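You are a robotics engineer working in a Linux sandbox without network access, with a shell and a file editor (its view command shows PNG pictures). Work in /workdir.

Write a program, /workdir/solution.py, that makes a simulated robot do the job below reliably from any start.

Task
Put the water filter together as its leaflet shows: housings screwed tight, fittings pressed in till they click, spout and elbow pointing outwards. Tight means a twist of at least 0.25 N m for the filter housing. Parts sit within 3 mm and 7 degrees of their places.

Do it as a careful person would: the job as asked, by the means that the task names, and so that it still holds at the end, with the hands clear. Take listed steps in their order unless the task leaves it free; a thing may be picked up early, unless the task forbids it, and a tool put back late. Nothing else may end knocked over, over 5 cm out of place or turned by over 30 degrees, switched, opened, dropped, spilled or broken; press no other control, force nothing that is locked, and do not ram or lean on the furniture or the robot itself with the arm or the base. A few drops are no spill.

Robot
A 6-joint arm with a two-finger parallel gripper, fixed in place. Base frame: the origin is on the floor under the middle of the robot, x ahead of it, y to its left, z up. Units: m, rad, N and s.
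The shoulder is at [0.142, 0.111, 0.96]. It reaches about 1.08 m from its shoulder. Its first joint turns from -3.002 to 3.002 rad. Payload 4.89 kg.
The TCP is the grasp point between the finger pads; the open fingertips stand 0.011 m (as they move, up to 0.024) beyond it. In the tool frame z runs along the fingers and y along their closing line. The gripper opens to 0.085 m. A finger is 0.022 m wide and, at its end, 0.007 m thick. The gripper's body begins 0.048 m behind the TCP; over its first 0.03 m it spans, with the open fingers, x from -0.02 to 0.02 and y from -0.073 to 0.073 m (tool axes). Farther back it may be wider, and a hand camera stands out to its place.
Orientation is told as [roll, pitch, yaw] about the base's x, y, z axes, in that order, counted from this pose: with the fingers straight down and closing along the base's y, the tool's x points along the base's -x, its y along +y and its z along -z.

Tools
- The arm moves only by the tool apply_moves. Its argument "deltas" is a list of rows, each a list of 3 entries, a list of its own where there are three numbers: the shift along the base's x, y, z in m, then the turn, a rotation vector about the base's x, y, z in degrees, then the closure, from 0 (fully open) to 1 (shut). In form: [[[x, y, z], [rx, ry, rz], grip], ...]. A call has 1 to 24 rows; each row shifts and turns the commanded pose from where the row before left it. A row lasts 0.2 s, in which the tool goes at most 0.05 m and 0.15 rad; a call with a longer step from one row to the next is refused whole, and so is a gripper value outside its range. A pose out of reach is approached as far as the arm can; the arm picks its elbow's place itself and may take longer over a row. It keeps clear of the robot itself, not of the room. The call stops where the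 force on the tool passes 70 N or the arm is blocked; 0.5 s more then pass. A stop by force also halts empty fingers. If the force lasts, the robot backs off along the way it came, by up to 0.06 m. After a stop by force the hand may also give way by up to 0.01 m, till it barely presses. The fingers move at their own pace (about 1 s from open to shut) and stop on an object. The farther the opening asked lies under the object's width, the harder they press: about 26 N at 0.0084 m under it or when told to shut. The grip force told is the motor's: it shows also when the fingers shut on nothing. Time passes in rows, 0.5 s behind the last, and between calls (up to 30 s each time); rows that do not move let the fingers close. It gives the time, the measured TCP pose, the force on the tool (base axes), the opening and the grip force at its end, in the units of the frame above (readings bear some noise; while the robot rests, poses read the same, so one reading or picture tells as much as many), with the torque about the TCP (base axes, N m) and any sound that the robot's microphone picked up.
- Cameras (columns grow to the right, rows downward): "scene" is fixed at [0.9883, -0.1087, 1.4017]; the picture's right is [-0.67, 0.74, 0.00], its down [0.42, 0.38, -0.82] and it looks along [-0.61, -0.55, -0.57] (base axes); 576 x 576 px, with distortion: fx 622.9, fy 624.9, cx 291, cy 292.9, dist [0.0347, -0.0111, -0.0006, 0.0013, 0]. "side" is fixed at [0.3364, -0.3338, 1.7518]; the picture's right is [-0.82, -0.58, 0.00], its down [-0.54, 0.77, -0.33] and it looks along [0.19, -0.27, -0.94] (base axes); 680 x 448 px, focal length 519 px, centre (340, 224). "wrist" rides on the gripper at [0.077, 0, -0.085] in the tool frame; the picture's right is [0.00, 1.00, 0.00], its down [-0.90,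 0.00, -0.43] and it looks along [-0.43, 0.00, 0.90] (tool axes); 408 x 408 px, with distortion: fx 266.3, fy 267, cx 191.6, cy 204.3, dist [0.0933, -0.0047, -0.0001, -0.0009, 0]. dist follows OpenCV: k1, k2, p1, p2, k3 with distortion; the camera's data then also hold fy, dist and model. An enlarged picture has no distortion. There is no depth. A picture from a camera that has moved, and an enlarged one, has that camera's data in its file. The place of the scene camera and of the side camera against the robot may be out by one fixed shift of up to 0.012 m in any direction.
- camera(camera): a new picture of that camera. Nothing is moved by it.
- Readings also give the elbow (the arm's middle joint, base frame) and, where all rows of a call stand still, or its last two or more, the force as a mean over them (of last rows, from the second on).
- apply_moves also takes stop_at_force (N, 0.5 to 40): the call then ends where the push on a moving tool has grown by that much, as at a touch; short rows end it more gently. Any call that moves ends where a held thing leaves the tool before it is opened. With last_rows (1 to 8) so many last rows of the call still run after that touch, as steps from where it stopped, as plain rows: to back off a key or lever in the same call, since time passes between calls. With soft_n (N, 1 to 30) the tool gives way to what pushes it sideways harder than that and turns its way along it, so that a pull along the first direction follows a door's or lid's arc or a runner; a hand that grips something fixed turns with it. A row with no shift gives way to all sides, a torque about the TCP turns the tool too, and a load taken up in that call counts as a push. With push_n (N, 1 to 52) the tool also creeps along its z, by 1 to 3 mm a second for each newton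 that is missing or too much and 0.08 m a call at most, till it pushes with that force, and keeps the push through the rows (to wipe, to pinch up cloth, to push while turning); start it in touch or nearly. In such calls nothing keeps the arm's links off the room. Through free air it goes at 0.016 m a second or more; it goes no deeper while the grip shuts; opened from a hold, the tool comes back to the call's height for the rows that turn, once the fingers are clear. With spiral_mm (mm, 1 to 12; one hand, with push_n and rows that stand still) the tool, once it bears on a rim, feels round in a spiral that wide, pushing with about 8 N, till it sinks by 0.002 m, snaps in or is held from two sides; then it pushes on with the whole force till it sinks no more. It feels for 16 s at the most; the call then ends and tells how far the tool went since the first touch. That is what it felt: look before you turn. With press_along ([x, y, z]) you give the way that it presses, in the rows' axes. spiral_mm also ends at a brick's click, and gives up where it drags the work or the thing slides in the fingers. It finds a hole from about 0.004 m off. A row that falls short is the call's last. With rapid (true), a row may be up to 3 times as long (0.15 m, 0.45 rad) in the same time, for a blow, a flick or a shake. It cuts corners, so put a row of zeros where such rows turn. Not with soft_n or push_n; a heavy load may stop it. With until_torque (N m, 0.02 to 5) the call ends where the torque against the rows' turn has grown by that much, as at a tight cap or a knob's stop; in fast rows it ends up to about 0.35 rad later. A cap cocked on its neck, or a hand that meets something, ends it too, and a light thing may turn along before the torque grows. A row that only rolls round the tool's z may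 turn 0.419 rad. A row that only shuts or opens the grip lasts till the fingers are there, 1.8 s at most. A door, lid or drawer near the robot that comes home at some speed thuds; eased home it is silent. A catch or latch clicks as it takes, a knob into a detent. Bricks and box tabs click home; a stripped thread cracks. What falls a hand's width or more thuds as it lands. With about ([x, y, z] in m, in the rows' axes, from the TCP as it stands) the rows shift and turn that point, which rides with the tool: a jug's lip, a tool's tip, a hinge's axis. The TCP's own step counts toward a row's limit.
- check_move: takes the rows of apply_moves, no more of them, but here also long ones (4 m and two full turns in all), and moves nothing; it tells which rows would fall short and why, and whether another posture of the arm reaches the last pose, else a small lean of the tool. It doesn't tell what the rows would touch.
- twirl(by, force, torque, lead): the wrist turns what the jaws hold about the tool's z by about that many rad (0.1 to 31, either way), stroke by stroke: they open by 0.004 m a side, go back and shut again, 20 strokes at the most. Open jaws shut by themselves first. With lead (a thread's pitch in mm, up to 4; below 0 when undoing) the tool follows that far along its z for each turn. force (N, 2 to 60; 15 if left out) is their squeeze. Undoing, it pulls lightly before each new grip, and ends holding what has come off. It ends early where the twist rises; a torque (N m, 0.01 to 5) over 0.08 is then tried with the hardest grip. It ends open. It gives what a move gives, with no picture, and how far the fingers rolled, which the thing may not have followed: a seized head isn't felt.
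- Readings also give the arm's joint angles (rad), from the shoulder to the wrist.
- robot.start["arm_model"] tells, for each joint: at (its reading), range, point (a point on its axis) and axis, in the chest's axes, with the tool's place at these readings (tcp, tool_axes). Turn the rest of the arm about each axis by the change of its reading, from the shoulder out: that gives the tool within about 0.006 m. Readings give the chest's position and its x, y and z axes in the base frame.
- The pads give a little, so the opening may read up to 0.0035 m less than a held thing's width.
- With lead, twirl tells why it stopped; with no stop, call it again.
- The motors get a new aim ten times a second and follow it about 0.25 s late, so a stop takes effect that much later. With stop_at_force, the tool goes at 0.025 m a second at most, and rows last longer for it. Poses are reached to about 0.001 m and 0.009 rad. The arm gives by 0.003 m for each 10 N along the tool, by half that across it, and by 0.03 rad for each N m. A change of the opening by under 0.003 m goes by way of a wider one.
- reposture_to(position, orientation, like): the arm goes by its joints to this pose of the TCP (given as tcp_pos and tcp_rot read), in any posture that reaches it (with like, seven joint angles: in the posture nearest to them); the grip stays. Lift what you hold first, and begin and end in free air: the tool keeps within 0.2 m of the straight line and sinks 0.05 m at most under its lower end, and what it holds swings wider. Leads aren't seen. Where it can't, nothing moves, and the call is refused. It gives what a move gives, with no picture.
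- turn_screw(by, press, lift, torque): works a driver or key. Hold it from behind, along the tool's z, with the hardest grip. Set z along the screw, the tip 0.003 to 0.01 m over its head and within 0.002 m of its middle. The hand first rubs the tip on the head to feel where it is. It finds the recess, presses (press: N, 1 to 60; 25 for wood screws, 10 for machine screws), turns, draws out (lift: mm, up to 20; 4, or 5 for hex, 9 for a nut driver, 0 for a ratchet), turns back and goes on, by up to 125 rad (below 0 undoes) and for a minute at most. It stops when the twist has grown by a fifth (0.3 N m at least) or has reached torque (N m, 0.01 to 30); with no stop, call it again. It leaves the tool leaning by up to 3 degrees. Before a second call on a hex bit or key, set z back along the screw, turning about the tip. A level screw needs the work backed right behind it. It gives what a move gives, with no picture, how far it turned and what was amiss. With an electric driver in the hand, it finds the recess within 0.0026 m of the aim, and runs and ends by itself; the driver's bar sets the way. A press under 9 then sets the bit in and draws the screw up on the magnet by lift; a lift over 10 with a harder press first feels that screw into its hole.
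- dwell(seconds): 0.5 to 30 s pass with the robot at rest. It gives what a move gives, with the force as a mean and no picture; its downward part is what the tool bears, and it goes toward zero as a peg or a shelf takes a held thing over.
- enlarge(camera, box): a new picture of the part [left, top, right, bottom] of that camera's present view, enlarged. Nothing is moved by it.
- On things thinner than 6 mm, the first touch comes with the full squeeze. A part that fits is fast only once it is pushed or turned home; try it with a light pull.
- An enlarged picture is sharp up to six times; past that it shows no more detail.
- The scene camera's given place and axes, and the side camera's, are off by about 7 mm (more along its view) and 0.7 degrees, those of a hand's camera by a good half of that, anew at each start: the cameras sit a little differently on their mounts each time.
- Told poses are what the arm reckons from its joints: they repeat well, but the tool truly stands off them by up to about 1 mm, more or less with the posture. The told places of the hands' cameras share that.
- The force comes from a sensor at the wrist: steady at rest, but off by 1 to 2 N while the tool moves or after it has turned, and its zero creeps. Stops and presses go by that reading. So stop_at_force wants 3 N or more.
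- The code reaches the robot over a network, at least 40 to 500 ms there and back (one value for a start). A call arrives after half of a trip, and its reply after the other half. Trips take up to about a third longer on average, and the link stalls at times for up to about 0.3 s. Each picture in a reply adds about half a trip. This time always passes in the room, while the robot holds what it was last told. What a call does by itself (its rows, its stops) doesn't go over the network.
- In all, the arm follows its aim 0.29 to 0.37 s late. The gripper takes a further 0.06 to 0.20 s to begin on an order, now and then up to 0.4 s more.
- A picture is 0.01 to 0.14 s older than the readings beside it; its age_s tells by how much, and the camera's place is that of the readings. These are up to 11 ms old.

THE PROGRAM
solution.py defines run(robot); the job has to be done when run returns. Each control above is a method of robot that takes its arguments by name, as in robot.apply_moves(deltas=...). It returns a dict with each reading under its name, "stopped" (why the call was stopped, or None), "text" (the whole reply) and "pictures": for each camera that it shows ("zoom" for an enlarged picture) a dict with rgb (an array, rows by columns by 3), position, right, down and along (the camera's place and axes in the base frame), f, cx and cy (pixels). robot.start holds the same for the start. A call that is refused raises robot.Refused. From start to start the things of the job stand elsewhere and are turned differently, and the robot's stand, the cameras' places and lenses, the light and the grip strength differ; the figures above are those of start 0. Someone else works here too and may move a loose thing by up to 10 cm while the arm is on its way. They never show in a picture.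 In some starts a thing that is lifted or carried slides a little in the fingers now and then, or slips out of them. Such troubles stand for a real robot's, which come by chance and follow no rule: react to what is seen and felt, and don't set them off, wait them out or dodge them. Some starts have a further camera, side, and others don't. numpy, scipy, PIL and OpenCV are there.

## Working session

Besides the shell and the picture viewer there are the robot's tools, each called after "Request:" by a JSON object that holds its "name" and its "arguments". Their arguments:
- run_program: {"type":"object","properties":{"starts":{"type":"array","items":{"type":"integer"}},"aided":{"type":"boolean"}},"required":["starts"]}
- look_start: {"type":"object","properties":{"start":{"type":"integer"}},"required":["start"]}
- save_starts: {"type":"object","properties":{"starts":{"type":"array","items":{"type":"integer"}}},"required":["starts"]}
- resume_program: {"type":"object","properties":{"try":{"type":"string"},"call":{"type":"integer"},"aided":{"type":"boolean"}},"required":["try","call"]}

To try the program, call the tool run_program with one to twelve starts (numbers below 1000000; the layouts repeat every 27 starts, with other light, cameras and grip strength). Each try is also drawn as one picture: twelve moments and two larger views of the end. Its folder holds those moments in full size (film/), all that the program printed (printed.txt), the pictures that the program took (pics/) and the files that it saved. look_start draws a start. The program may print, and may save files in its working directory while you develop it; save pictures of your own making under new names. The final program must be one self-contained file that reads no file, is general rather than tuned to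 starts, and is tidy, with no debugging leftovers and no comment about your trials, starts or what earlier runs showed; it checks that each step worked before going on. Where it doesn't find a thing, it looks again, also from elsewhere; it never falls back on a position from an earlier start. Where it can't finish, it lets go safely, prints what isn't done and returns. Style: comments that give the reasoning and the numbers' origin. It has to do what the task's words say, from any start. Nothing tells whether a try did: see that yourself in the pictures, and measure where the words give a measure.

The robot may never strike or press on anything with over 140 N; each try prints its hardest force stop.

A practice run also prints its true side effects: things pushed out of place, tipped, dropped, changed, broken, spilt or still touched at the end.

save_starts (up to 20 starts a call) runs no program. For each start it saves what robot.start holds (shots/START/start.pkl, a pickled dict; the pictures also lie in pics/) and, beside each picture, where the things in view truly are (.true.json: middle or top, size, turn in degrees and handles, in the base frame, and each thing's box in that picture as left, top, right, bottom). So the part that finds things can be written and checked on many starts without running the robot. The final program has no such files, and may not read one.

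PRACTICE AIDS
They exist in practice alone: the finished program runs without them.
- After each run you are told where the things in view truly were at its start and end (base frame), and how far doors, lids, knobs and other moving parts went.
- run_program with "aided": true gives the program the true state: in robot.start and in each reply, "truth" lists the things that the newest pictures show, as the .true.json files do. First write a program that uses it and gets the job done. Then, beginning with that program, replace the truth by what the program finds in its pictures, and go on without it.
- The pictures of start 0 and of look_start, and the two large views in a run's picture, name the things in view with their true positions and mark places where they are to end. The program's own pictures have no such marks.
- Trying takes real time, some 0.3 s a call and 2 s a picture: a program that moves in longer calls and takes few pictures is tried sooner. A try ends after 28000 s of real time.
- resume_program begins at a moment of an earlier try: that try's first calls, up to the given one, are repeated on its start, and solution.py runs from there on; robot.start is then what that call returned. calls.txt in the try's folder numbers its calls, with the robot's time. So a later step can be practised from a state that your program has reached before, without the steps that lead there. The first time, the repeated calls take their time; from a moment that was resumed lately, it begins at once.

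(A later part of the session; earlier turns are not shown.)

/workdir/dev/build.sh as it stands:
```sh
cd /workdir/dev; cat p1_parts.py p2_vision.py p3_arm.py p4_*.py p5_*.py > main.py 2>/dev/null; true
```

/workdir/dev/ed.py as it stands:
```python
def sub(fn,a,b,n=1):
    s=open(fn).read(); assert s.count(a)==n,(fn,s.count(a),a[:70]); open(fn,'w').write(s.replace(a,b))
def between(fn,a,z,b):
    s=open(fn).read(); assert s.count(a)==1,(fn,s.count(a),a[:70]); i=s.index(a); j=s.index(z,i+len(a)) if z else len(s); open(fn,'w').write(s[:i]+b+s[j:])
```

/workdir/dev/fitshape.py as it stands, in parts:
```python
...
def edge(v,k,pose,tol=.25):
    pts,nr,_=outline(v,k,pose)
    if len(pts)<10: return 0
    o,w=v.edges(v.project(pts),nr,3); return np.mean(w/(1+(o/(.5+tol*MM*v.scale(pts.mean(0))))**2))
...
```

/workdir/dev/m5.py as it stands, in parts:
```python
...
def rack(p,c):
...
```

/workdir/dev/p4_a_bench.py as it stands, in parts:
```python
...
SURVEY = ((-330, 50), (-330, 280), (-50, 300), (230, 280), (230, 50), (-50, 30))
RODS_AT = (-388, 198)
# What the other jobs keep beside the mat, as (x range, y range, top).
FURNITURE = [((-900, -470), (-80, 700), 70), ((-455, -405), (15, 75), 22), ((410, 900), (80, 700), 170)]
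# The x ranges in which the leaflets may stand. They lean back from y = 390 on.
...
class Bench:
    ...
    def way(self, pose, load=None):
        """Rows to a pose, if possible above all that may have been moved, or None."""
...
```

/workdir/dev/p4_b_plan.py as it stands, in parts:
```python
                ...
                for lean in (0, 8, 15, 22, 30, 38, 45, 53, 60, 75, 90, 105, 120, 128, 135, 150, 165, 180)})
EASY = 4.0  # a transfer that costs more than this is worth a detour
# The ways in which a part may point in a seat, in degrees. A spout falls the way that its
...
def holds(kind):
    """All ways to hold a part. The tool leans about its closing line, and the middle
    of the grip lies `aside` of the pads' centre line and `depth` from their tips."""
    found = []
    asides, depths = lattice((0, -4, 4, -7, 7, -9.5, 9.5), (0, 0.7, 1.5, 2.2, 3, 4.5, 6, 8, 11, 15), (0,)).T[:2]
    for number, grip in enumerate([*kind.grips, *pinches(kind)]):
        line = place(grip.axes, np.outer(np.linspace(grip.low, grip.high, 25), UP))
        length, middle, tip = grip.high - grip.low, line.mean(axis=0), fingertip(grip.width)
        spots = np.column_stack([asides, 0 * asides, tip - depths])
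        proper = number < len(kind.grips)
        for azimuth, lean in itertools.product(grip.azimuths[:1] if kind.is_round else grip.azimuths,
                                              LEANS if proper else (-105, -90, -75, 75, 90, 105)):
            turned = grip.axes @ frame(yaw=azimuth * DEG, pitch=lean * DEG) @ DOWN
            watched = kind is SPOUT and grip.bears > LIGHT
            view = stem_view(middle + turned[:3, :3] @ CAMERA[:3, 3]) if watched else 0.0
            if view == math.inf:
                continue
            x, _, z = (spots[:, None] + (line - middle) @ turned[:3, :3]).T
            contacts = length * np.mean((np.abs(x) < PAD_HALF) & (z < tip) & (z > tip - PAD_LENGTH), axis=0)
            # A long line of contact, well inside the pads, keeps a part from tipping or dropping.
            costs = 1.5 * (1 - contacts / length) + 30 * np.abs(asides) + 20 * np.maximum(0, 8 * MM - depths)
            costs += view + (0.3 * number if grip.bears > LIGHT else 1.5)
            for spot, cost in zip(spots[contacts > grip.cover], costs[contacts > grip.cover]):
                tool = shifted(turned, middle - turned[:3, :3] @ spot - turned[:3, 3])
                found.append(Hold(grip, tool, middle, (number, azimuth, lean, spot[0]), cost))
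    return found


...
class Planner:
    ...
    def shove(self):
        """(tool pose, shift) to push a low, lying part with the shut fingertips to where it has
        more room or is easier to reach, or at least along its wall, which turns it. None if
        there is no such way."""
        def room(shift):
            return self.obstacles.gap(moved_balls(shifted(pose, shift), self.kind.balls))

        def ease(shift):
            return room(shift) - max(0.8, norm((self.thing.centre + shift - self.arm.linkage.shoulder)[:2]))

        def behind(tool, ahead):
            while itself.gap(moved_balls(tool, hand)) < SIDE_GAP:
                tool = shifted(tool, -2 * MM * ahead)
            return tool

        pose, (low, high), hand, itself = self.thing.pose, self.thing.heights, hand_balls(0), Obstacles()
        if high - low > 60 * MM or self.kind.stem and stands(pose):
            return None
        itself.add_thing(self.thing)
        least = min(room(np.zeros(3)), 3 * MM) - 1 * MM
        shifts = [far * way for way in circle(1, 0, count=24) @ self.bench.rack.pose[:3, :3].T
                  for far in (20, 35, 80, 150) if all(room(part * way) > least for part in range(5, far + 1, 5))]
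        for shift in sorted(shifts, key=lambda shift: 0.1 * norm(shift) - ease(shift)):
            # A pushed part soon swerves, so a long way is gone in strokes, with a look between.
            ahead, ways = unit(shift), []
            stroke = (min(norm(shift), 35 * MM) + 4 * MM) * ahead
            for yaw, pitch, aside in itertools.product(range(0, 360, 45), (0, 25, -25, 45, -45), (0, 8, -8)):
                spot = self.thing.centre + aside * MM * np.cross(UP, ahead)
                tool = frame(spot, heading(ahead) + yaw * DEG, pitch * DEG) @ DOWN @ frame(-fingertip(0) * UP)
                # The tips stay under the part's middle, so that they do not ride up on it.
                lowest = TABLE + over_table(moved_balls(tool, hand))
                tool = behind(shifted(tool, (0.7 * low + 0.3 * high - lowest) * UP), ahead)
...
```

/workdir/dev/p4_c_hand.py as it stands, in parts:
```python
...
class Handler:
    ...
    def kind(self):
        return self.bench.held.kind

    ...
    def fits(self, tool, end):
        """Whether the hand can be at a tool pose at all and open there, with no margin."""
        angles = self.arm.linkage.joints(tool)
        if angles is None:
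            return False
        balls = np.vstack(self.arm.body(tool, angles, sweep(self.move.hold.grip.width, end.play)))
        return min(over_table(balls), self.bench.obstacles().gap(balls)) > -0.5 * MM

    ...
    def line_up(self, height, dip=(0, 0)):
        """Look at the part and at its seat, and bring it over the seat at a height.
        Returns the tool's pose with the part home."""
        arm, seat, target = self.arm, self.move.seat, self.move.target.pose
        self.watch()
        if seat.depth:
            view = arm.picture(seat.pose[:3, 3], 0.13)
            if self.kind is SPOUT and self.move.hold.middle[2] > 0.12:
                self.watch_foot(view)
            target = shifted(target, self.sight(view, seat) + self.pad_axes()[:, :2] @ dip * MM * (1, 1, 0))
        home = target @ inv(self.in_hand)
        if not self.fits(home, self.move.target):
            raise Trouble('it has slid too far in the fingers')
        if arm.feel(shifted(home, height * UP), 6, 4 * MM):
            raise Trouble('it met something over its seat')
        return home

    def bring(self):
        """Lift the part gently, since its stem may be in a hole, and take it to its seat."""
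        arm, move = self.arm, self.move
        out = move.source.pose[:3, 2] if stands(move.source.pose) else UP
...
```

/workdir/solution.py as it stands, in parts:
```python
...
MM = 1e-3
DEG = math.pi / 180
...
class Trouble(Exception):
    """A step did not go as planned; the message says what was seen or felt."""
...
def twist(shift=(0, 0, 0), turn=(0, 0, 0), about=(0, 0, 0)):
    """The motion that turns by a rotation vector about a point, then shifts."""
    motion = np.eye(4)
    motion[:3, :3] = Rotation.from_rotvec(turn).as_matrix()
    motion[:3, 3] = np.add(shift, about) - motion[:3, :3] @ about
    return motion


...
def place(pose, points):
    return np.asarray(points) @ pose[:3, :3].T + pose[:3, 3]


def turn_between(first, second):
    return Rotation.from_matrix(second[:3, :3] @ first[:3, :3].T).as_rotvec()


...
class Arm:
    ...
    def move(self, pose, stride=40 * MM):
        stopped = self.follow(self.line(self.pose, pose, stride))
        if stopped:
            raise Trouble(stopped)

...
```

```bash
cd /workdir/dev; cat p1_parts.py
```

```text
"""Assemble the water filter in the order of its leaflet.

The hand camera finds every part by fitting the part's outline to edges in the
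pictures, after calibrating itself on the filter base. Each part is then taken
with a grasp that is checked for reach and clearance, looked at in the fingers,
and set into its seat by feel. Parts that lie on their side or are in the way
are first stood up somewhere else; a part that gets lost is searched for again.

Poses are 4 x 4 matrices in metres. The parts' shapes are given in millimetres,
as measured from calibrated close-ups; a part's origin is the middle of its foot
and its z axis points up when it is mounted.
"""
import itertools
import math
from collections import Counter, namedtuple
from functools import cached_property, lru_cache

import cv2
import numpy as np
from numpy.linalg import inv, norm
from scipy.optimize import linprog
from scipy.spatial import ConvexHull
from scipy.spatial.transform import Rotation

MM = 1e-3
DEG = math.pi / 180
UP = np.array([0.0, 0.0, 1.0])
TABLE = 0.74  # height of the bench top


class Trouble(Exception):
    """A step did not go as planned; the message says what was seen or felt."""


class Missing(Trouble):
    """A part did not turn up in a search of the whole bench."""


# --------------------------------------------------------------------------
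# Geometry
# --------------------------------------------------------------------------

def frame(position=(0, 0, 0), yaw=0.0, pitch=0.0):
    """The pose at a position, pitched about y and then turned about z."""
    cy, sy, cp, sp = math.cos(yaw), math.sin(yaw), math.cos(pitch), math.sin(pitch)
    return np.array([[cy * cp, -sy, cy * sp, position[0]],
                     [sy * cp, cy, sy * sp, position[1]],
                     [-sp, 0, cp, position[2]],
                     [0, 0, 0, 1.0]])


def twist(shift=(0, 0, 0), turn=(0, 0, 0), about=(0, 0, 0)):
    """The motion that turns by a rotation vector about a point, then shifts."""
    motion = np.eye(4)
    motion[:3, :3] = Rotation.from_rotvec(turn).as_matrix()
    motion[:3, 3] = np.add(shift, about) - motion[:3, :3] @ about
    return motion


def shifted(pose, shift):
    moved = pose.copy()
    moved[:3, 3] += shift
    return moved


def place(pose, points):
    return np.asarray(points) @ pose[:3, :3].T + pose[:3, 3]


def turn_between(first, second):
    return Rotation.from_matrix(second[:3, :3] @ first[:3, :3].T).as_rotvec()


def swung(pose, pivot, point, shift):
    """The pose turned about a pivot so that a point moves by a small shift, as far as it can."""
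    lever = place(pose, point) - place(pose, pivot)
    return twist(turn=np.cross(lever, shift) / (lever @ lever), about=place(pose, pivot)) @ pose


def heading(vector):
    return math.atan2(vector[1], vector[0])


def tilt(pose):
    return math.acos(np.clip(pose[2, 2], -1, 1))


def stands(pose):
    """Whether a thing is the right way up; in a loose hole it may lean by 10 degrees or so."""
    return tilt(pose) < 17 * DEG


def unit(vectors):
    return vectors / np.maximum(norm(vectors, axis=-1, keepdims=True), 1e-12)


def circle(radius, z, x=0.0, y=0.0, count=32):
    """Points on a level circle that is given in millimetres."""
    angle = np.arange(count) * 2 * math.pi / count
    return MM * np.column_stack([x + radius * np.cos(angle), y + radius * np.sin(angle),
                                 np.full(count, float(z))])


def lattice(xs, ys, zs):
    return MM * np.array(list(itertools.product(xs, ys, zs)), float)


# --------------------------------------------------------------------------
# Shapes
# --------------------------------------------------------------------------

class Solid:
    """A convex piece of a thing. `skin` holds points that show its paint."""

    def __init__(self, points, paint=None, skin=(), axis=None, bore=0.0):
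        self.points, self.paint, self.axis, self.bore = points, paint, axis, bore
        self.skin = np.reshape(skin, (-1, 3))
        self.planes = np.unique(ConvexHull(points).equations.round(6), axis=0)
        self.centre = points.mean(axis=0)
        self.radius = norm(points - self.centre, axis=1).max()


def lathe(profile, paint, at=np.eye(4), ends=(0.7, 0.7), bore=0.0):
    """A turned solid from (radius, z) pairs. Its end faces show the paint at
    the fractions `ends` of their radius, or not at all where that is 0."""
    skin = [circle((r0 + r1) / 2, z0 + (z1 - z0) * part, count=8)
            for (r0, z0), (r1, z1) in zip(profile, profile[1:]) if z1 - z0 > 4
            for part in (0.3, 0.7)]
    skin += [circle(r * part, z, count=8)
             for (r, z), part in zip((profile[0], profile[-1]), ends) if part]
    points = np.vstack([circle(r, z) for r, z in profile])
    return Solid(place(at, points), paint, place(at, np.reshape(skin, (-1, 3))),
                 at[:3, 2], bore * MM)


def pipe(corners, radius, paint):
    """A bent tube through (x, z) corners, as a chain of straight pieces."""
    pieces = []
    for (x0, z0), (x1, z1) in zip(corners, corners[1:]):
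        at = frame((x0 * MM, 0, z0 * MM), pitch=math.atan2(x1 - x0, z1 - z0))
        length = math.hypot(x1 - x0, z1 - z0)
        pieces.append(lathe([(radius, 0), (radius, length)], paint, at, (0, 0)))
    return pieces


class Grip:
    """A stretch low..high of an axis of a part, where the pads can squeeze it.

    The axis is the z of the frame `axes`, and the fingers close along its y, turned
    by one of the `azimuths`. A grip off the line of the part's stem `bears` only a
    light push (N). The pads have to cover at least `cover` of the stretch."""

    def __init__(self, width, low, high, azimuths=(0,), axes=np.eye(4), bears=math.inf, cover=3.2):
        self.width, self.low, self.high, self.cover = width * MM, low * MM, high * MM, cover * MM
        self.azimuths, self.axes, self.bears = azimuths, axes, bears


class Kind:
    """What one sort of thing looks like, how it can rest and how it is held.

    `marks` are loops that show as edges besides the outline, `dabs` are further
    (paint, points) pairs, `rests` are (pitch, roll) angles in degrees, `stem` is
    the length of the part's plug, and `clarity` is under 1 where glass or polish
    hides some of the outline."""

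    def __init__(self, name, solids, marks=(), dabs=(), grips=(), rests=((0, 0),),
                 is_round=True, stem=0.0, clarity=1.0):
        self.name, self.solids, self.marks, self.grips = name, solids, marks, grips
        self.is_round, self.stem, self.clarity = is_round, stem * MM, clarity
        self.dabs = [(s.paint, s.skin) for s in solids if s.paint and len(s.skin)] + list(dabs)
        self.points = np.vstack([s.points for s in solids])
        self.centre = (self.points.min(axis=0) + self.points.max(axis=0)) / 2
        self.radius = norm(self.points - self.centre, axis=1).max()
        self.height = self.points[:, 2].max()
        self.attitudes, self.rests = rests, [self.resting(*angles) for angles in rests]
        self.lying = [rest for rest in self.rests if abs(rest[2, 2]) < 0.7]

    def resting(self, pitch, roll):
        """The pose so turned, touching z = 0, with its middle over the origin."""
        pose = frame(pitch=pitch * DEG) @ twist(turn=(roll * DEG, 0, 0))
        middle = place(pose, self.centre)
        return shifted(pose, (-middle[0], -middle[1], -place(pose, self.points)[:, 2].min()))

    @cached_property
    def balls(self):
        """Points all over the thing, as balls of no radius, for clearance checks."""
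        points = np.vstack([points for solid in self.solids
                            for points in (solid.points[::3], solid.skin, solid.points[-1:])] + list(self.marks))
        return np.column_stack([points, np.zeros(len(points))])


class Thing:
    """One part and where it is believed to be; `pose` is None while it is lost."""

    def __init__(self, kind, pose=None):
        self.kind, self.pose = kind, pose
        self.was_at, self.missed, self.mounted = None, 0, False

    @property
    def centre(self):
        return place(self.pose, self.kind.centre)

    @property
    def heights(self):
        """The z of its lowest and its highest point."""
        z = place(self.pose, self.kind.points)[:, 2]
        return z.min(), z.max()


PLATE_TOP, NECK_TOP, SPIGOT_TOP, PORT_TOP = 28.0, 47.8, 62.0, 43.2
RACK_TOP, BLOCK_TOP, CARTRIDGE_TOP = 21.0, 30.0, 98.0
NECKS = {'yellow': (-88, 27), 'black': (0, 27), 'green': (88, 27)}
PORTS = {'blue': (-110, -40), 'black': (-55, -40), 'red': (0, -40),
         'orange': (55, -40), 'steel': (110, -40)}
WIDE_HOLES, NARROW_HOLES = (-156, -104, -52), (0, 52, 104, 156)  # x along the rack
HOUSING_FOOT, THREAD, PITCH = 35.0, 6.0, 3.0  # a tight housing's height, and its thread
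STEM, BUNG_STEM = 14.2, 9.0  # all fittings plug in with the same stem
STANDING, ON_SIDE, ON_HEAD = (0, 0), (90, 0), (180, 0)
LIGHT = 4.0  # N; the touch with which a part is laid down
BY_STEM = Grip(9.2, 1.5, 13, (0, 90, 180, 270), bears=LIGHT)


def at_mm(x, y, z=0.0, yaw=0.0):
    return frame((x * MM, y * MM, z * MM), yaw)


def stem(paint):
    return lathe([(3.7, 0), (4.6, 1), (4.6, STEM)], paint, ends=(0, 0))


def plank(half_x, half_y, top):
    return Solid(lattice((-half_x, half_x), (-half_y, half_y), (0, top)), 'wood',
                 lattice((-0.8 * half_x, half_x / 6, 0.8 * half_x), (-0.7 * half_y, 0.7 * half_y), (top,)))


def top_edge(half_x, half_y, top):
    return lattice((-half_x, half_x), (-half_y, half_y), (top,))[[0, 1, 3, 2]]


def make_base():
    solids = [Solid(lattice((-135, 135), (-68, 68), (0, PLATE_TOP - 0.5)), 'white',
                    lattice((-125, -44, 44, 125), (0, 55), (PLATE_TOP,)))]
    marks, dabs = [], []
    for paint, (x, y) in NECKS.items():
        solids.append(lathe([(23.2, PLATE_TOP), (23.2, 46), (21.5, NECK_TOP - 0.3)],
                            None, at_mm(x, y)))
        solids.append(lathe([(6, NECK_TOP), (6, 60), (4, SPIGOT_TOP)], None, at_mm(x, y)))
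        marks.append(circle(18.25, NECK_TOP - 0.3, x, y))
        dabs.append((paint, circle(13, NECK_TOP, x, y, 8)))
    for paint, (x, y) in PORTS.items():
        solids.append(lathe([(10.25, PLATE_TOP), (10.25, PORT_TOP)], paint, at_mm(x, y), (0, 0.8)))
    return Kind('filter base', solids, marks, dabs)


def make_cartridge(name, paint):
    body = lathe([(19, 0), (19, CARTRIDGE_TOP)], paint)
    marks = [circle(19, 9), circle(19, 89), circle(6.5, CARTRIDGE_TOP)]
    return Kind(name, [body], marks, grips=[Grip(38, 68, 96), Grip(38, 35, 63), Grip(38, 4, 32)],
                rests=[STANDING, ON_SIDE])


BASE = make_base()
RACK = Kind('rack', [plank(175, 22, RACK_TOP)],
            [top_edge(175, 22, RACK_TOP)] + [circle(6.5, RACK_TOP, x) for x in WIDE_HOLES]
            + [circle(5.2, RACK_TOP, x) for x in NARROW_HOLES])
BLOCK = Kind('spout block', [plank(37.5, 30, BLOCK_TOP)], [top_edge(37.5, 30, BLOCK_TOP)],
             is_round=False)
# The next job's board of upright rods stands close beside the mat.
RODS = Kind('board of rods',
            [plank(55, 84, 22)] + [lathe([(6, 22), (6, top)], paint, at_mm(x, y), (0, 0))
                                   for x in (-30, 30) for y, top, paint in
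                                   ((-60, 134, 'green'), (0, 134, 'green'), (60, 174, None))],
            [top_edge(55, 84, 22)], is_round=False)
CARTRIDGES = {'yellow': make_cartridge('sediment cartridge', 'yellow'),
              'black': make_cartridge('carbon cartridge', 'black'),
              'green': make_cartridge('mineral cartridge', 'green')}
SEAL = Kind('seal', [lathe([(27.3, 0), (27.3, 5.5)], 'red', ends=(0.93, 0.93), bore=23.4)],
            [circle(23.4, 5.5)], grips=[Grip(54.5, 0, 5.8)])
BUNG = Kind('bung', [lathe([(5.1, 0), (6, 1), (6, BUNG_STEM)], 'sky'),
                     lathe([(10, BUNG_STEM), (11, 10), (11, 18), (10, 19)], 'sky', ends=(0.8, 0.7))],
            grips=[Grip(21.8, 10, 18), Grip(12, 1.5, 8.5, bears=LIGHT)],
            rests=[STANDING, (62, 0), ON_SIDE, ON_HEAD], stem=BUNG_STEM)
HOUSING = Kind('housing', [lathe([(27.5, 0), (27.5, 12.5)], None),
                           lathe([(27.8, 12.5), (27.8, 121.3)], 'glass', ends=(0, 0)),
                           lathe([(28.6, 121.3), (28.6, 133.8), (25.5, 137)], 'steel', ends=(0, 0.7))],
               [circle(27.5, 12.5), circle(28.6, 121.3)],
               grips=[Grip(56.3, 116, 134), Grip(55.6, 64, 92), Grip(55.6, 26, 54)],
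               rests=[STANDING, ON_SIDE], clarity=0.85)
METER = Kind('pressure meter',
             [stem(None), lathe([(8, STEM), (8, 20.5)], None),
              lathe([(12, 20.5), (16.5, 24.7), (16.5, 38), (14.7, 39)], 'black', ends=(0, 0))],
             [circle(14.7, 39)], [('white', circle(8, 39.1, count=8))],
             [Grip(33, 24.7, 38), BY_STEM], [STANDING, ON_SIDE, (62, 0), ON_HEAD], stem=STEM)
STOPPER = Kind('flush stopper',
               [stem('red'), lathe([(8, STEM), (9.3, 16.3), (9.3, 30.5), (8, 32)], 'red')],
               grips=[Grip(18.4, 16.3, 30.5), BY_STEM], rests=[STANDING, ON_SIDE, ON_HEAD], stem=STEM)
VALVE = Kind('valve',
             [stem('orange'), lathe([(11.8, STEM), (13.8, 16), (13.8, 31.7), (11.7, 34)], 'orange')],
             grips=[Grip(27, 16, 31.7), BY_STEM], rests=[STANDING, ON_SIDE, ON_HEAD], stem=STEM)
# The elbow's arm and the spout's bow point along their +x.
ARM_AXIS = frame((0, 0, 30.3 * MM), pitch=90 * DEG)
ELBOW = Kind('inlet elbow',
             [stem('blue'), lathe([(9.45, STEM), (9.45, 37.4), (6.3, 40.6)], 'blue'),
              lathe([(8, 5), (8, 26)], 'blue', ARM_AXIS, (0, 0))],
             [place(ARM_AXIS, circle(6.6, 29))],
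             grips=[Grip(19, 16, 37, (0, 180)), Grip(35.5, 24, 36.5, (90, 270), at_mm(8.3, 0)), BY_STEM],
             rests=[STANDING, ON_HEAD, (0, 90), (0, -90)], is_round=False, stem=STEM)
BOW = [(0, 49.8), (0, 156.5), (9.5, 172), (23, 180.5), (51, 180.5), (65, 174), (71.5, 160.5), (70.5, 139)]
BOW_AXIS = frame((0, 0, 180.5 * MM), pitch=90 * DEG)
SPOUT_FOOT = Kind('foot', [stem(None), lathe([(10, STEM), (10, 46.8), (7, 49.8)], 'steel', ends=(0, 0))],
                  [circle(10, 46.8)], clarity=0.85)
SPOUT_BOW = Kind('bow', pipe(BOW[1:], 6, 'steel'), clarity=0.85)
SPOUT = Kind('spout', SPOUT_FOOT.solids + pipe(BOW, 6, 'steel'), SPOUT_FOOT.marks,
             grips=[Grip(12, 134, 158, (0, 180)), Grip(12, 22, 46, (0, 180), BOW_AXIS, bears=6),
                    Grip(12, 76, 104, (60, 90, 120, 240, 270, 300)),
                    Grip(12, 26, 48, (20, 40, 140, 160, 200, 220, 320, 340), BOW_AXIS, bears=6),
                    # These serve to fetch a spout that lies where its middle is hard to get at.
                    Grip(12, 130, 156, (90, 270), bears=LIGHT), Grip(12, 24, 50, (90, 270), BOW_AXIS, LIGHT),
                    Grip(12, 140, 160, (90, 270), at_mm(71, 0), LIGHT), Grip(12, 52, 76, (90, 270), bears=LIGHT)],
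             rests=[STANDING, (0, 91.7), (0, -91.7)], is_round=False, stem=STEM, clarity=0.85)
```

```bash
cd /workdir; ls; ls runs | tail -12; ls runs/032_start23; cat runs/032_start23/printed.txt | head -40; cat dev/devrun.py; cat dev/t_plan.py
```

```text
dev
dev_bak1
dev_bak2
m.png
m2.png
pics
runs
shots
solution.py
start0
030_start64
030_start65
030_start66
031_start63
032_start17
032_start18
032_start19
032_start20
032_start21
032_start22
032_start23
032_start24
calls.txt
film
film.png
pics
printed.txt
solution.py
bung: a bung seems to have moved
housing: stopped in row 8: the held thing left the tool; the commanded pose is now the measured one
inlet elbow: it has slid too far in the fingers
inlet elbow: stopped in row 11: the held thing left the tool; the commanded pose is now the measured one
inlet elbow: found no way to take it
inlet elbow: found no way to take it
inlet elbow: found no way to take it
Not done: inlet elbow
"""dev only: runs main with logging against the truth, and state snapshots."""
import sys,time,pickle,os,traceback; sys.path.insert(0,'/workdir/dev')
import main; from main import *
from rec import Recorder
NAMES={'spout':'swan neck spout','valve':'valve spindle','seal':'housing seal','bung':'cartridge bung','housing':'filter housing'}
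class Ctx: job=None; truth=None; r=None; log=None; t0=0
def say(*a):
    Ctx.log.write('%4d %4.0f '%(Ctx.r.n,Ctx.r.time)+' '.join(str(x) for x in a)+'\n'); Ctx.log.flush()
def f(v,k=1e3): return '['+' '.join('%.1f'%(x*k) for x in np.ravel(v))+']'
def vs(kind,pose):
    T=[t for t in (Ctx.r.truth or []) if t['name']==NAMES.get(kind.name,kind.name)]
    if not T or pose is None: return ''
    c=place(pose,kind.centre); t=min(T,key=lambda t:norm(c-t['centre']))
    return 'err'+f(c-t['centre'])+' tilt %.0f/%.0f'%(tilt(pose)/DEG,t['tilt'])
def state():
    j=Ctx.job; b=j.bench; h=j.handler; al=[b.base,b.rack,b.rods]+b.things
    return dict(n=Ctx.r.n,poses=[t.pose for t in al],mounted=[t.mounted for t in al],held=al.index(b.held) if b.held else None,in_hand=h.in_hand,first_fit=h.first_fit,
        middle=h.move.hold.middle if h.move else None,mount=j.arm.mount,gains=j.arm.gains,pose=j.arm.pose,closure=j.arm.closure,opening=j.arm.opening)
def snap(tag,**k):
    with open('states.pkl','ab') as o: pickle.dump(dict(state(),tag=tag,**k),o)
def wrap_(cls,name,after=None,before=None):
    fn=getattr(cls,name)
    def w(s,*a,**k):
        b=before(s,*a,**k) if before else None
        try: r=fn(s,*a,**k)
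        except Trouble as e:
            if not hasattr(e,'seen'): e.seen=1; say('TROUBLE in',name,e); snap('trouble')
            raise
        if after: after(s,r,b,*a,**k)
        return r
    setattr(cls,name,w)
scores=[]
def install():
    m0=main.match; e0=main.edge_match
    def match_(*a,**k):
        r=m0(*a,**k); scores.append(r); return r
    def edge_(*a,**k):
        r=e0(*a,**k)
        if sys._getframe(1).f_code.co_name!='match': scores.append(r)
        return r
    main.match=match_; main.edge_match=edge_
    best=lambda:'best %.2f'%max([s for s,_ in scores],default=0)
    clear=lambda *a,**k:scores.clear()
    wrap_(Arm,'picture',lambda s,r,b,*a,**k:snap('picture',caller=sys._getframe(2).f_code.co_name))
    wrap_(Bench,'explore',lambda s,r,b:[say('mount',f(s.arm.mount[:3,3]))]+[say('INIT',t.kind.name,'LOST' if t.pose is None else f(t.centre)+vs(t.kind,t.pose)) for t in [s.base]+s.things])
    wrap_(Bench,'search',lambda s,r,b,*a,**k:say('search; lost:',[t.kind.name for t in s.lost()]))
    wrap_(Bench,'check',lambda s,r,b,*a:r and say('check lost',[t.kind.name for t in r]))
    wrap_(Bench,'study',lambda s,r,b,t:say('study',t.kind.name,r is not None,best(),'moved'+f(place(r,t.kind.centre)-b)+vs(t.kind,r) if r is not None else f(b)),lambda s,t:(clear(),t.centre)[1])
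    wrap_(Bench,'follow_base',lambda s,r,b:say('  base',best(),f((s.base.pose-b)[:2,3]),'%.1f'%(turn_between(b,s.base.pose)[2]/DEG),vs(BASE,s.base.pose)),lambda s:(clear(),s.base.pose)[1])
    def pre_take(s,t,m):
        say('take',t.kind.name,'cost %.1f'%m.cost,'%d,%d,%d,%.0f'%(*m.hold.family[:3],m.hold.family[3]*1e3),'lean %.0f,%.0f'%tuple(tilt(e.pose@m.hold.tool@DOWN)/DEG for e in (m.source,m.target)),'play',m.source.play,'->',m.seat and (m.seat.fixture.kind.name,f(m.seat.offset[:3,3]))); clear()
    wrap_(Handler,'take',lambda s,r,b,t,m:say('  hover',f((t.pose-m.source.pose)[:2,3]),'open %.1f/%.1f'%(s.arm.reply['opening']*1e3,m.hold.grip.width*1e3),'settle',f(place(s.arm.pose@s.in_hand,t.kind.centre)-t.centre),f(turn_between(t.pose,s.arm.pose@s.in_hand),1/DEG),'score %.2f'%scores[-1][0],vs(t.kind,s.arm.pose@s.in_hand)),pre_take)
    wrap_(Handler,'watch',lambda s,r,b:say('  watch',best(),'slid',f(place(s.arm.pose@s.in_hand,s.kind.centre)-place(s.arm.pose@b,s.kind.centre)),f(turn_between(s.arm.pose@b,s.arm.pose@s.in_hand),1/DEG),'open %.1f'%(s.arm.reply['opening']*1e3),vs(s.kind,s.arm.pose@s.in_hand)),lambda s:(clear(),s.in_hand)[1])
    wrap_(Handler,'sight',lambda s,r,b,*a:say('  sight',f(r[:2])))
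    wrap_(Handler,'press',lambda s,r,b,home,force:say('  press',force,'left',f((s.arm.pose-home)[:3,3]),'F',f(s.arm.reply['ft_force'],1),repr(s.arm.heard.split()[-3:])))
    wrap_(Handler,'screw')
    wrap_(Arm,'take',lambda s,r,b,reply:'strokes' in reply and say('  twirl',reply.get('fingers rolled'),reply['strokes'],r,'z %.1f'%(reply['tcp_pos'][2]*1e3-b*1e3),reply.get('heard','')),lambda s,reply:s.pose[2,3])
    for n in ('bring','set_in','line_up','let_go','give_back'): wrap_(Handler,n)
    t0=main.refine
    wrap_(Job,'inspect',lambda s,r,b,t,seat:say('  inspect ok',best(),vs(t.kind,t.pose)),clear)
    wrap_(Job,'advance'); wrap_(Handler,'shove',lambda s,r,b,t,tool,shift:say('  dragged',t.kind.name,f(shift),f(t.centre-b)),lambda s,t,*a:t.centre)
    wrap_(Job,'mount',lambda s,r,b,k,seat:(say('MOUNT',k.name,r,'real %.0f'%(time.time()-Ctx.t0)),snap('mounted')),lambda s,k,seat:snap('begin'))
    i0=Job.__init__
    def init(s,robot): i0(s,robot); Ctx.job=s
    Job.__init__=init
def begin(robot):
    Ctx.r=Recorder(robot); Ctx.log=open('log.txt','w'); Ctx.t0=time.time(); install(); return Ctx.r
def full(robot,limit=None):
    r=begin(robot)
    if limit:
        s0=main.steps; main.steps=lambda b:list(s0(b))[limit if isinstance(limit,slice) else slice(limit)]
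    try: main.run(r)
    except Exception: say(traceback.format_exc()); print(traceback.format_exc()[-600:])
    print('sim %.0f real %.0f'%(r.time,time.time()-Ctx.t0))
def resumed(robot,run,call,limit=None):
    from rec import load
    S=[s for s in load(f'/workdir/runs/{run}/states.pkl') if s['n']==call][-1]
    first=load(f'/workdir/runs/{run}/replies.pkl')[0][2]
    r=begin(robot); now=r.start; r.start=first
    j=Job(r); j.arm.reply=now; b=j.bench
    for t,p,m in zip([b.base,b.rack,b.rods]+b.things,S['poses'],S['mounted']): t.pose,t.mounted=p,m
    j.arm.mount,j.arm.gains,j.arm.pose,j.arm.closure=S['mount'],S['gains'],S['pose'],S['closure']
    r.n=call; j.arm.linkage.lamp=place(b.rack.pose,LAMP_AT)
    try:
        for k,seat in list(steps(b))[sum(S['mounted']):limit]:
            if not j.mount(k,seat): break
        j.persist(j.stand_clear)
    except Exception: say(traceback.format_exc()); print(traceback.format_exc()[-600:])
"""kinematic dry run of the planner on stored scenes"""
from t_search import *
import os; DEBUG=os.environ.get('D')
SC=pickle.load(open('/workdir/dev/scenes.pkl','rb')); STARTS=sorted(SC)
def bench_of(n):
    class R: start=SC[n][0]
    b=Bench(Arm(R()))
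    for t,p in zip([b.base,b.rack,b.rods]+b.things,SC[n][1]): t.pose=p
    b.arm.linkage.lamp=place(b.rack.pose,LAMP_AT)
    return b
if __name__=='__main__':
  for n in map(int,sys.argv[1:]):
    b=bench_of(n); out=[]; t00=time.time()
    for kind,seat in steps(b):
        c=[t for t in b.loose() if t.kind is kind]
        if not c: out.append('none:'+kind.name); continue
        t=c[0]; s=kind.name.split()[-1][:4]+':'
        if b.on_top(t,t.pose): s+='UNDER '
        for k in range(4):
            t0=time.time(); P=Planner(b,t); m=P.towards(seat)
            if DEBUG and (m is None or DEBUG in kind.name): import t_why; print(s,' pick',t_why.why(P,t,likenesses(kind,t.pose),62*DEG,.03),'\n put',t_why.why(P,t,seat.poses(kind),93*DEG,seat.stations[0]))
            if m is None: s+='FAIL'; t.pose=seat.pose; break
            p=m.target.pose
            s+='%.1f(%d,%d%s)'%(m.cost,tilt(m.source.pose@m.hold.tool@DOWN)/DEG+.5,tilt(p@m.hold.tool@DOWN)/DEG+.5,('t' if m.source.play<.005 else '')+('p' if m.hold.family[0]>=len(kind.grips) else ''))
            if time.time()-t0>4: s+='[%ds]'%(time.time()-t0)
            t.pose=p
            if kind.is_round and tilt(p)>1.8: t.pose=frame((*t.centre[:2],TABLE),heading(p[:3,2]))@kind.rests[1]
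            if m.seat is seat: break
            s+=(m.seat.fixture.kind.name[-4:]+'>') if m.seat.depth else '_>'
        if kind is HOUSING and not Planner(b,t).transfer(None,only=lambda h:h.family[2:]==(0,0)): s+='NOVERT'
        t.mounted=True; out+=[s] if len(s)>15 or 'FAIL' in s else []
    print(n,'%ds'%(time.time()-t00),' '.join(out),flush=True)
```

```bash
cd /workdir; grep -n "elbow" runs/030_start60/log.txt | tail -20; n=$(grep -n "take inlet elbow" runs/030_start60/log.txt | head -1 | cut -d: -f1); sed -n "$n,\$p" runs/030_start60/log.txt | head -60
```

```text
17:  61  119 INIT inlet elbow [686.9 -480.2 749.4]err[-1.1 -1.2 0.4] tilt 90/90
180: 457 1142 study inlet elbow True best 0.84 moved[0.5 0.3 -0.6]err[-0.6 -0.9 -0.2] tilt 86/90
181: 457 1142 take inlet elbow cost 3.1 1,90,-60,-4 lean 27,60 play 0.006 -> ('rack', '[0.0 0.0 6.8]')
189: 491 1208 study inlet elbow True best 0.84 moved[0.2 -0.2 -0.0]err[-0.4 -1.2 -0.2] tilt 86/90
190: 491 1208 take inlet elbow cost 3.1 1,90,-60,-4 lean 27,60 play 0.006 -> ('rack', '[52.0 0.0 6.8]')
195: 514 1262 study inlet elbow True best 0.88 moved[-0.0 -2.1 -0.0]err[-1.0 -0.3 0.1] tilt 0/0
196: 514 1262 take inlet elbow cost 2.0 1,90,22,-7 lean 22,22 play 0.006 -> ('filter base', '[-110.0 -40.0 29.0]')
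203: 534 1309 MOUNT inlet elbow True real 1139
 457 1142 take inlet elbow cost 3.1 1,90,-60,-4 lean 27,60 play 0.006 -> ('rack', '[0.0 0.0 6.8]')
 465 1159   hover [-0.0 0.3] open 35.6/35.5 settle [0.0 -0.0 0.0] [-0.1 -0.0 -0.0] score 0.75 err[-0.6 -0.8 -0.2] tilt 86/91
 469 1169   watch best 0.83 slid [0.2 0.3 0.3] [2.2 0.4 -3.7] open 35.6 err[-0.5 -0.5 -0.4] tilt 2/5
 470 1169   sight [0.8 -3.0]
 470 1169 TROUBLE in line_up it has slid too far in the fingers
 474 1180   watch best 0.86 slid [0.0 0.0 0.0] [0.0 0.0 0.0] open 35.6 err[0.3 -0.6 -0.3] tilt 86/89
 476 1184   press 4.0 left [-0.2 -0.7 1.3] F [0.4 0.2 0.5] []
 487 1197   base best 0.87 [0.0 0.0] 0.0 err[-0.6 -0.9 -0.0] tilt 0/0
 491 1208 study inlet elbow True best 0.84 moved[0.2 -0.2 -0.0]err[-0.4 -1.2 -0.2] tilt 86/90
 491 1208 take inlet elbow cost 3.1 1,90,-60,-4 lean 27,60 play 0.006 -> ('rack', '[52.0 0.0 6.8]')
 499 1224   hover [-0.1 0.5] open 35.6/35.5 settle [-0.0 -0.1 0.0] [-0.1 -0.0 0.4] score 0.76 err[-0.5 -1.0 -0.2] tilt 86/91
 503 1235   watch best 0.88 slid [0.0 0.0 0.0] [0.0 0.0 0.0] open 35.6 err[-0.0 -0.6 0.5] tilt 0/5
 504 1235   sight [-0.2 -3.1]
 506 1242   press 6 left [-0.0 0.6 0.8] F [0.0 -0.2 0.4] []
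 514 1262 study inlet elbow True best 0.88 moved[-0.0 -2.1 -0.0]err[-1.0 -0.3 0.1] tilt 0/0
 514 1262 take inlet elbow cost 2.0 1,90,22,-7 lean 22,22 play 0.006 -> ('filter base', '[-110.0 -40.0 29.0]')
 522 1279   hover [0.1 0.2] open 35.6/35.5 settle [0.1 -0.2 0.0] [0.3 0.5 -0.6] score 0.85 err[-0.8 -0.3 -0.9] tilt 1/0
 526 1290   watch best 0.85 slid [0.0 0.0 0.0] [0.0 0.0 0.0] open 35.6 err[-1.1 -0.5 0.0] tilt 0/0
 527 1290   sight [0.1 -0.0]
 529 1298   press 10 left [-0.5 0.5 -0.3] F [0.2 0.0 1.2] ['snap']
 534 1309   sight [0.2 0.5]
 534 1309   inspect ok best 0.88 err[-1.0 -1.7 -0.7] tilt 0/0
 534 1309 MOUNT inlet elbow True real 1139
```

```bash
cd /workdir; sed -n 560,700p runs/032_start23/calls.txt | cut -c1-170 | grep -v enlarge | head -90
```

```text
560 1184.4 s apply_moves
562 1185.8 s apply_moves
563 1190.5 s apply_moves
564 1191.8 s apply_moves
565 1193.1 s apply_moves
566 1197.7 s apply_moves
568 1200.5 s apply_moves
570 1202.6 s apply_moves
575 1206.2 s apply_moves
577 1211.8 s apply_moves
578 1213.1 s apply_moves
580 1217.9 s apply_moves
581 1223.5 s apply_moves
582 1226.3 s apply_moves
585 1227.4 s apply_moves
586 1231.5 s apply_moves
587 1232.8 s apply_moves
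589 1234.4 s apply_moves
590 1238.5 s apply_moves
592 1240.5 s apply_moves
593 1242.3 s apply_moves
594 1243.4 s apply_moves
595 1244.7 s apply_moves
596 1247.5 s apply_moves
598 1251.2 s apply_moves
600 1254.3 s apply_moves
601 1259.0 s apply_moves
604 1260.1 s apply_moves
605 1264.2 s apply_moves
606 1265.5 s apply_moves
608 1267.1 s apply_moves
609 1270.0 s apply_moves
610 1271.3 s apply_moves
611 1273.4 s apply_moves
616 1277.7 s apply_moves
621 1291.6 s apply_moves
626 1297.5 s apply_moves
627 1301.2 s apply_moves
632 1303.9 s apply_moves
637 1308.0 s apply_moves
642 1312.5 s apply_moves
647 1317.0 s apply_moves
652 1335.2 s apply_moves
657 1339.5 s apply_moves
662 1343.8 s apply_moves
667 1349.7 s apply_moves
668 1352.0 s apply_moves
673 1354.9 s apply_moves
678 1359.6 s apply_moves
683 1377.9 s apply_moves
685 1380.3 s apply_moves
687 1386.7 s apply_moves
689 1392.5 s apply_moves
691 1395.2 s apply_moves
696 1400.7 s apply_moves
698 1402.7 s apply_moves
700 1412.1 s apply_moves
```

```bash
cd /workdir; rm -rf dev_bak3; mkdir dev_bak3; cp dev/p*.py dev_bak3/; cp solution.py dev_bak3/solution_032.py; cd dev; python - <<'E'
from ed import *
sub('p4_c_hand.py',"""        home = target @ inv(self.in_hand)
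        if not self.fits(home, self.move.target):
            raise Trouble('it has slid too far in the fingers')
""","""        home = target @ inv(self.in_hand)
        if self.kind.stem and not self.fits(home, self.move.target):
            # The hand has no room to make up for all of the part's swing. A stem goes in
            # 2 degrees askew too, and how it points matters only in a port.
            swing = turn_between(target, self.move.target.pose @ self.move.hold.tool @ self.in_hand)
            most = np.array([2, 2, 2 if seat.clicks else 20]) * DEG
            home = twist(turn=np.clip(swing, -most, most), about=target[:3, 3]) @ home
        if not self.fits(home, self.move.target):
            raise Trouble('it has slid too far in the fingers')
""")
between('p4_b_plan.py',"""        def ease(shift):
""","""        def behind(""","""        def remoteness(shift):
            there = self.thing.centre + shift
            return (max(0.8, norm((there - self.arm.linkage.shoulder)[:2]))
                    + max(0.3, norm((there - self.bench.base.centre)[:2])))

        def is_safe(shift):
            now, then = place(inv(self.bench.rack.pose), [self.thing.centre, self.thing.centre + shift])[:, 1]
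            return then > min(now, FRONT_EDGE + 40 * MM) - 1 * MM and remoteness(shift) < remoteness(0) + 10 * MM

""")
sub('p4_b_plan.py',"""                  for far in (20, 35, 80, 150) if all(room(part * way) > least for part in range(5, far + 1, 5))]
        for shift in sorted(shifts, key=lambda shift: 0.1 * norm(shift) - ease(shift)):""",
"""                  for far in (20, 35, 80, 150)
                  if is_safe(far * way) and all(room(part * way) > least for part in range(5, far + 1, 5))]
        for shift in sorted(shifts, key=lambda shift: 0.1 * norm(shift) + remoteness(shift) - room(shift)):""")
sub('p4_b_plan.py',"""more room or is easier to reach, or at least along its wall, which turns it. None if
        there is no such way.\"\"\"""","""more room or is easier to reach, or at least along its wall, which turns it, but not
        towards the bench's edge. None if there is no such way.\"\"\"""")
sub('p4_a_bench.py',"""RODS_AT = (-388, 198)
""","""RODS_AT = (-388, 198)
FRONT_EDGE = -75 * MM  # the y at which the bench ends
""")
sub('p4_b_plan.py',"""LEANS if proper else (-105, -90, -75, 75, 90, 105)):""","""LEANS if proper else PINCH_LEANS):""")
sub('p4_b_plan.py',"""EASY = 4.0 """,'''PINCH_LEANS = [side + lean for side in (-90, 90) for lean in (-45, -30, -15, 0, 15, 30, 45)]
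EASY = 4.0 ''')
E
sh build.sh; cat t_probe.py | head -50; ls *.pkl
```

```text
from tools import *
import re
def data():
    good,bad=[],[]
    for n in (0,1):
        for qs,t in pickle.load(open(f'/workdir/runs/015_start{n}/probe.pkl','rb')):
            if t.startswith('every'): good+=list(qs[8:]); continue
            if 'body' not in t: continue
            m=re.search(r'\(row (\d+)',t); k=int(m.group(1))
            rows=[int(x) for x in re.search(r'row ([\d, ]+)\(',t).group(1).replace(',',' ').split()]
            short=float(re.search(r'short by ([\d.]+) m',t).group(1))
            bad.append((qs[k-1],qs[k-2],k,rows,short)); good+=list(qs[8:k-1])
    return np.array(good),bad
if __name__=='__main__':
    good,bad=data(); L=Linkage(pickle.load(open('/workdir/shots/0/start.pkl','rb')))
    print(len(good),len(bad),Counter(b[2] for b in bad))
    print(bad[0][2:],bad[1][2:])
    n=0
    for q,p,k,rows,short in sorted(bad,key=lambda b:b[0][0]):
        T=L.pose(q); al=L.allowed(T) is not None
        if al:
            j,e,bend,side,neck=L.skeleton(q); n+=1
            print(np.round(q[:5],2),k,'short',short,'tcp',np.round(T[:3,3],2),'end',np.round(e,2),'bend',np.round(bend,2))
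    print(n)
cal010.pkl
foot.pkl
scene0.pkl
scene1.pkl
scene10.pkl
scene11.pkl
scene14.pkl
scene15.pkl
scene2.pkl
scene3.pkl
scene5.pkl
scene6.pkl
scene8.pkl
scene9.pkl
scenes.pkl
spout.pkl
```

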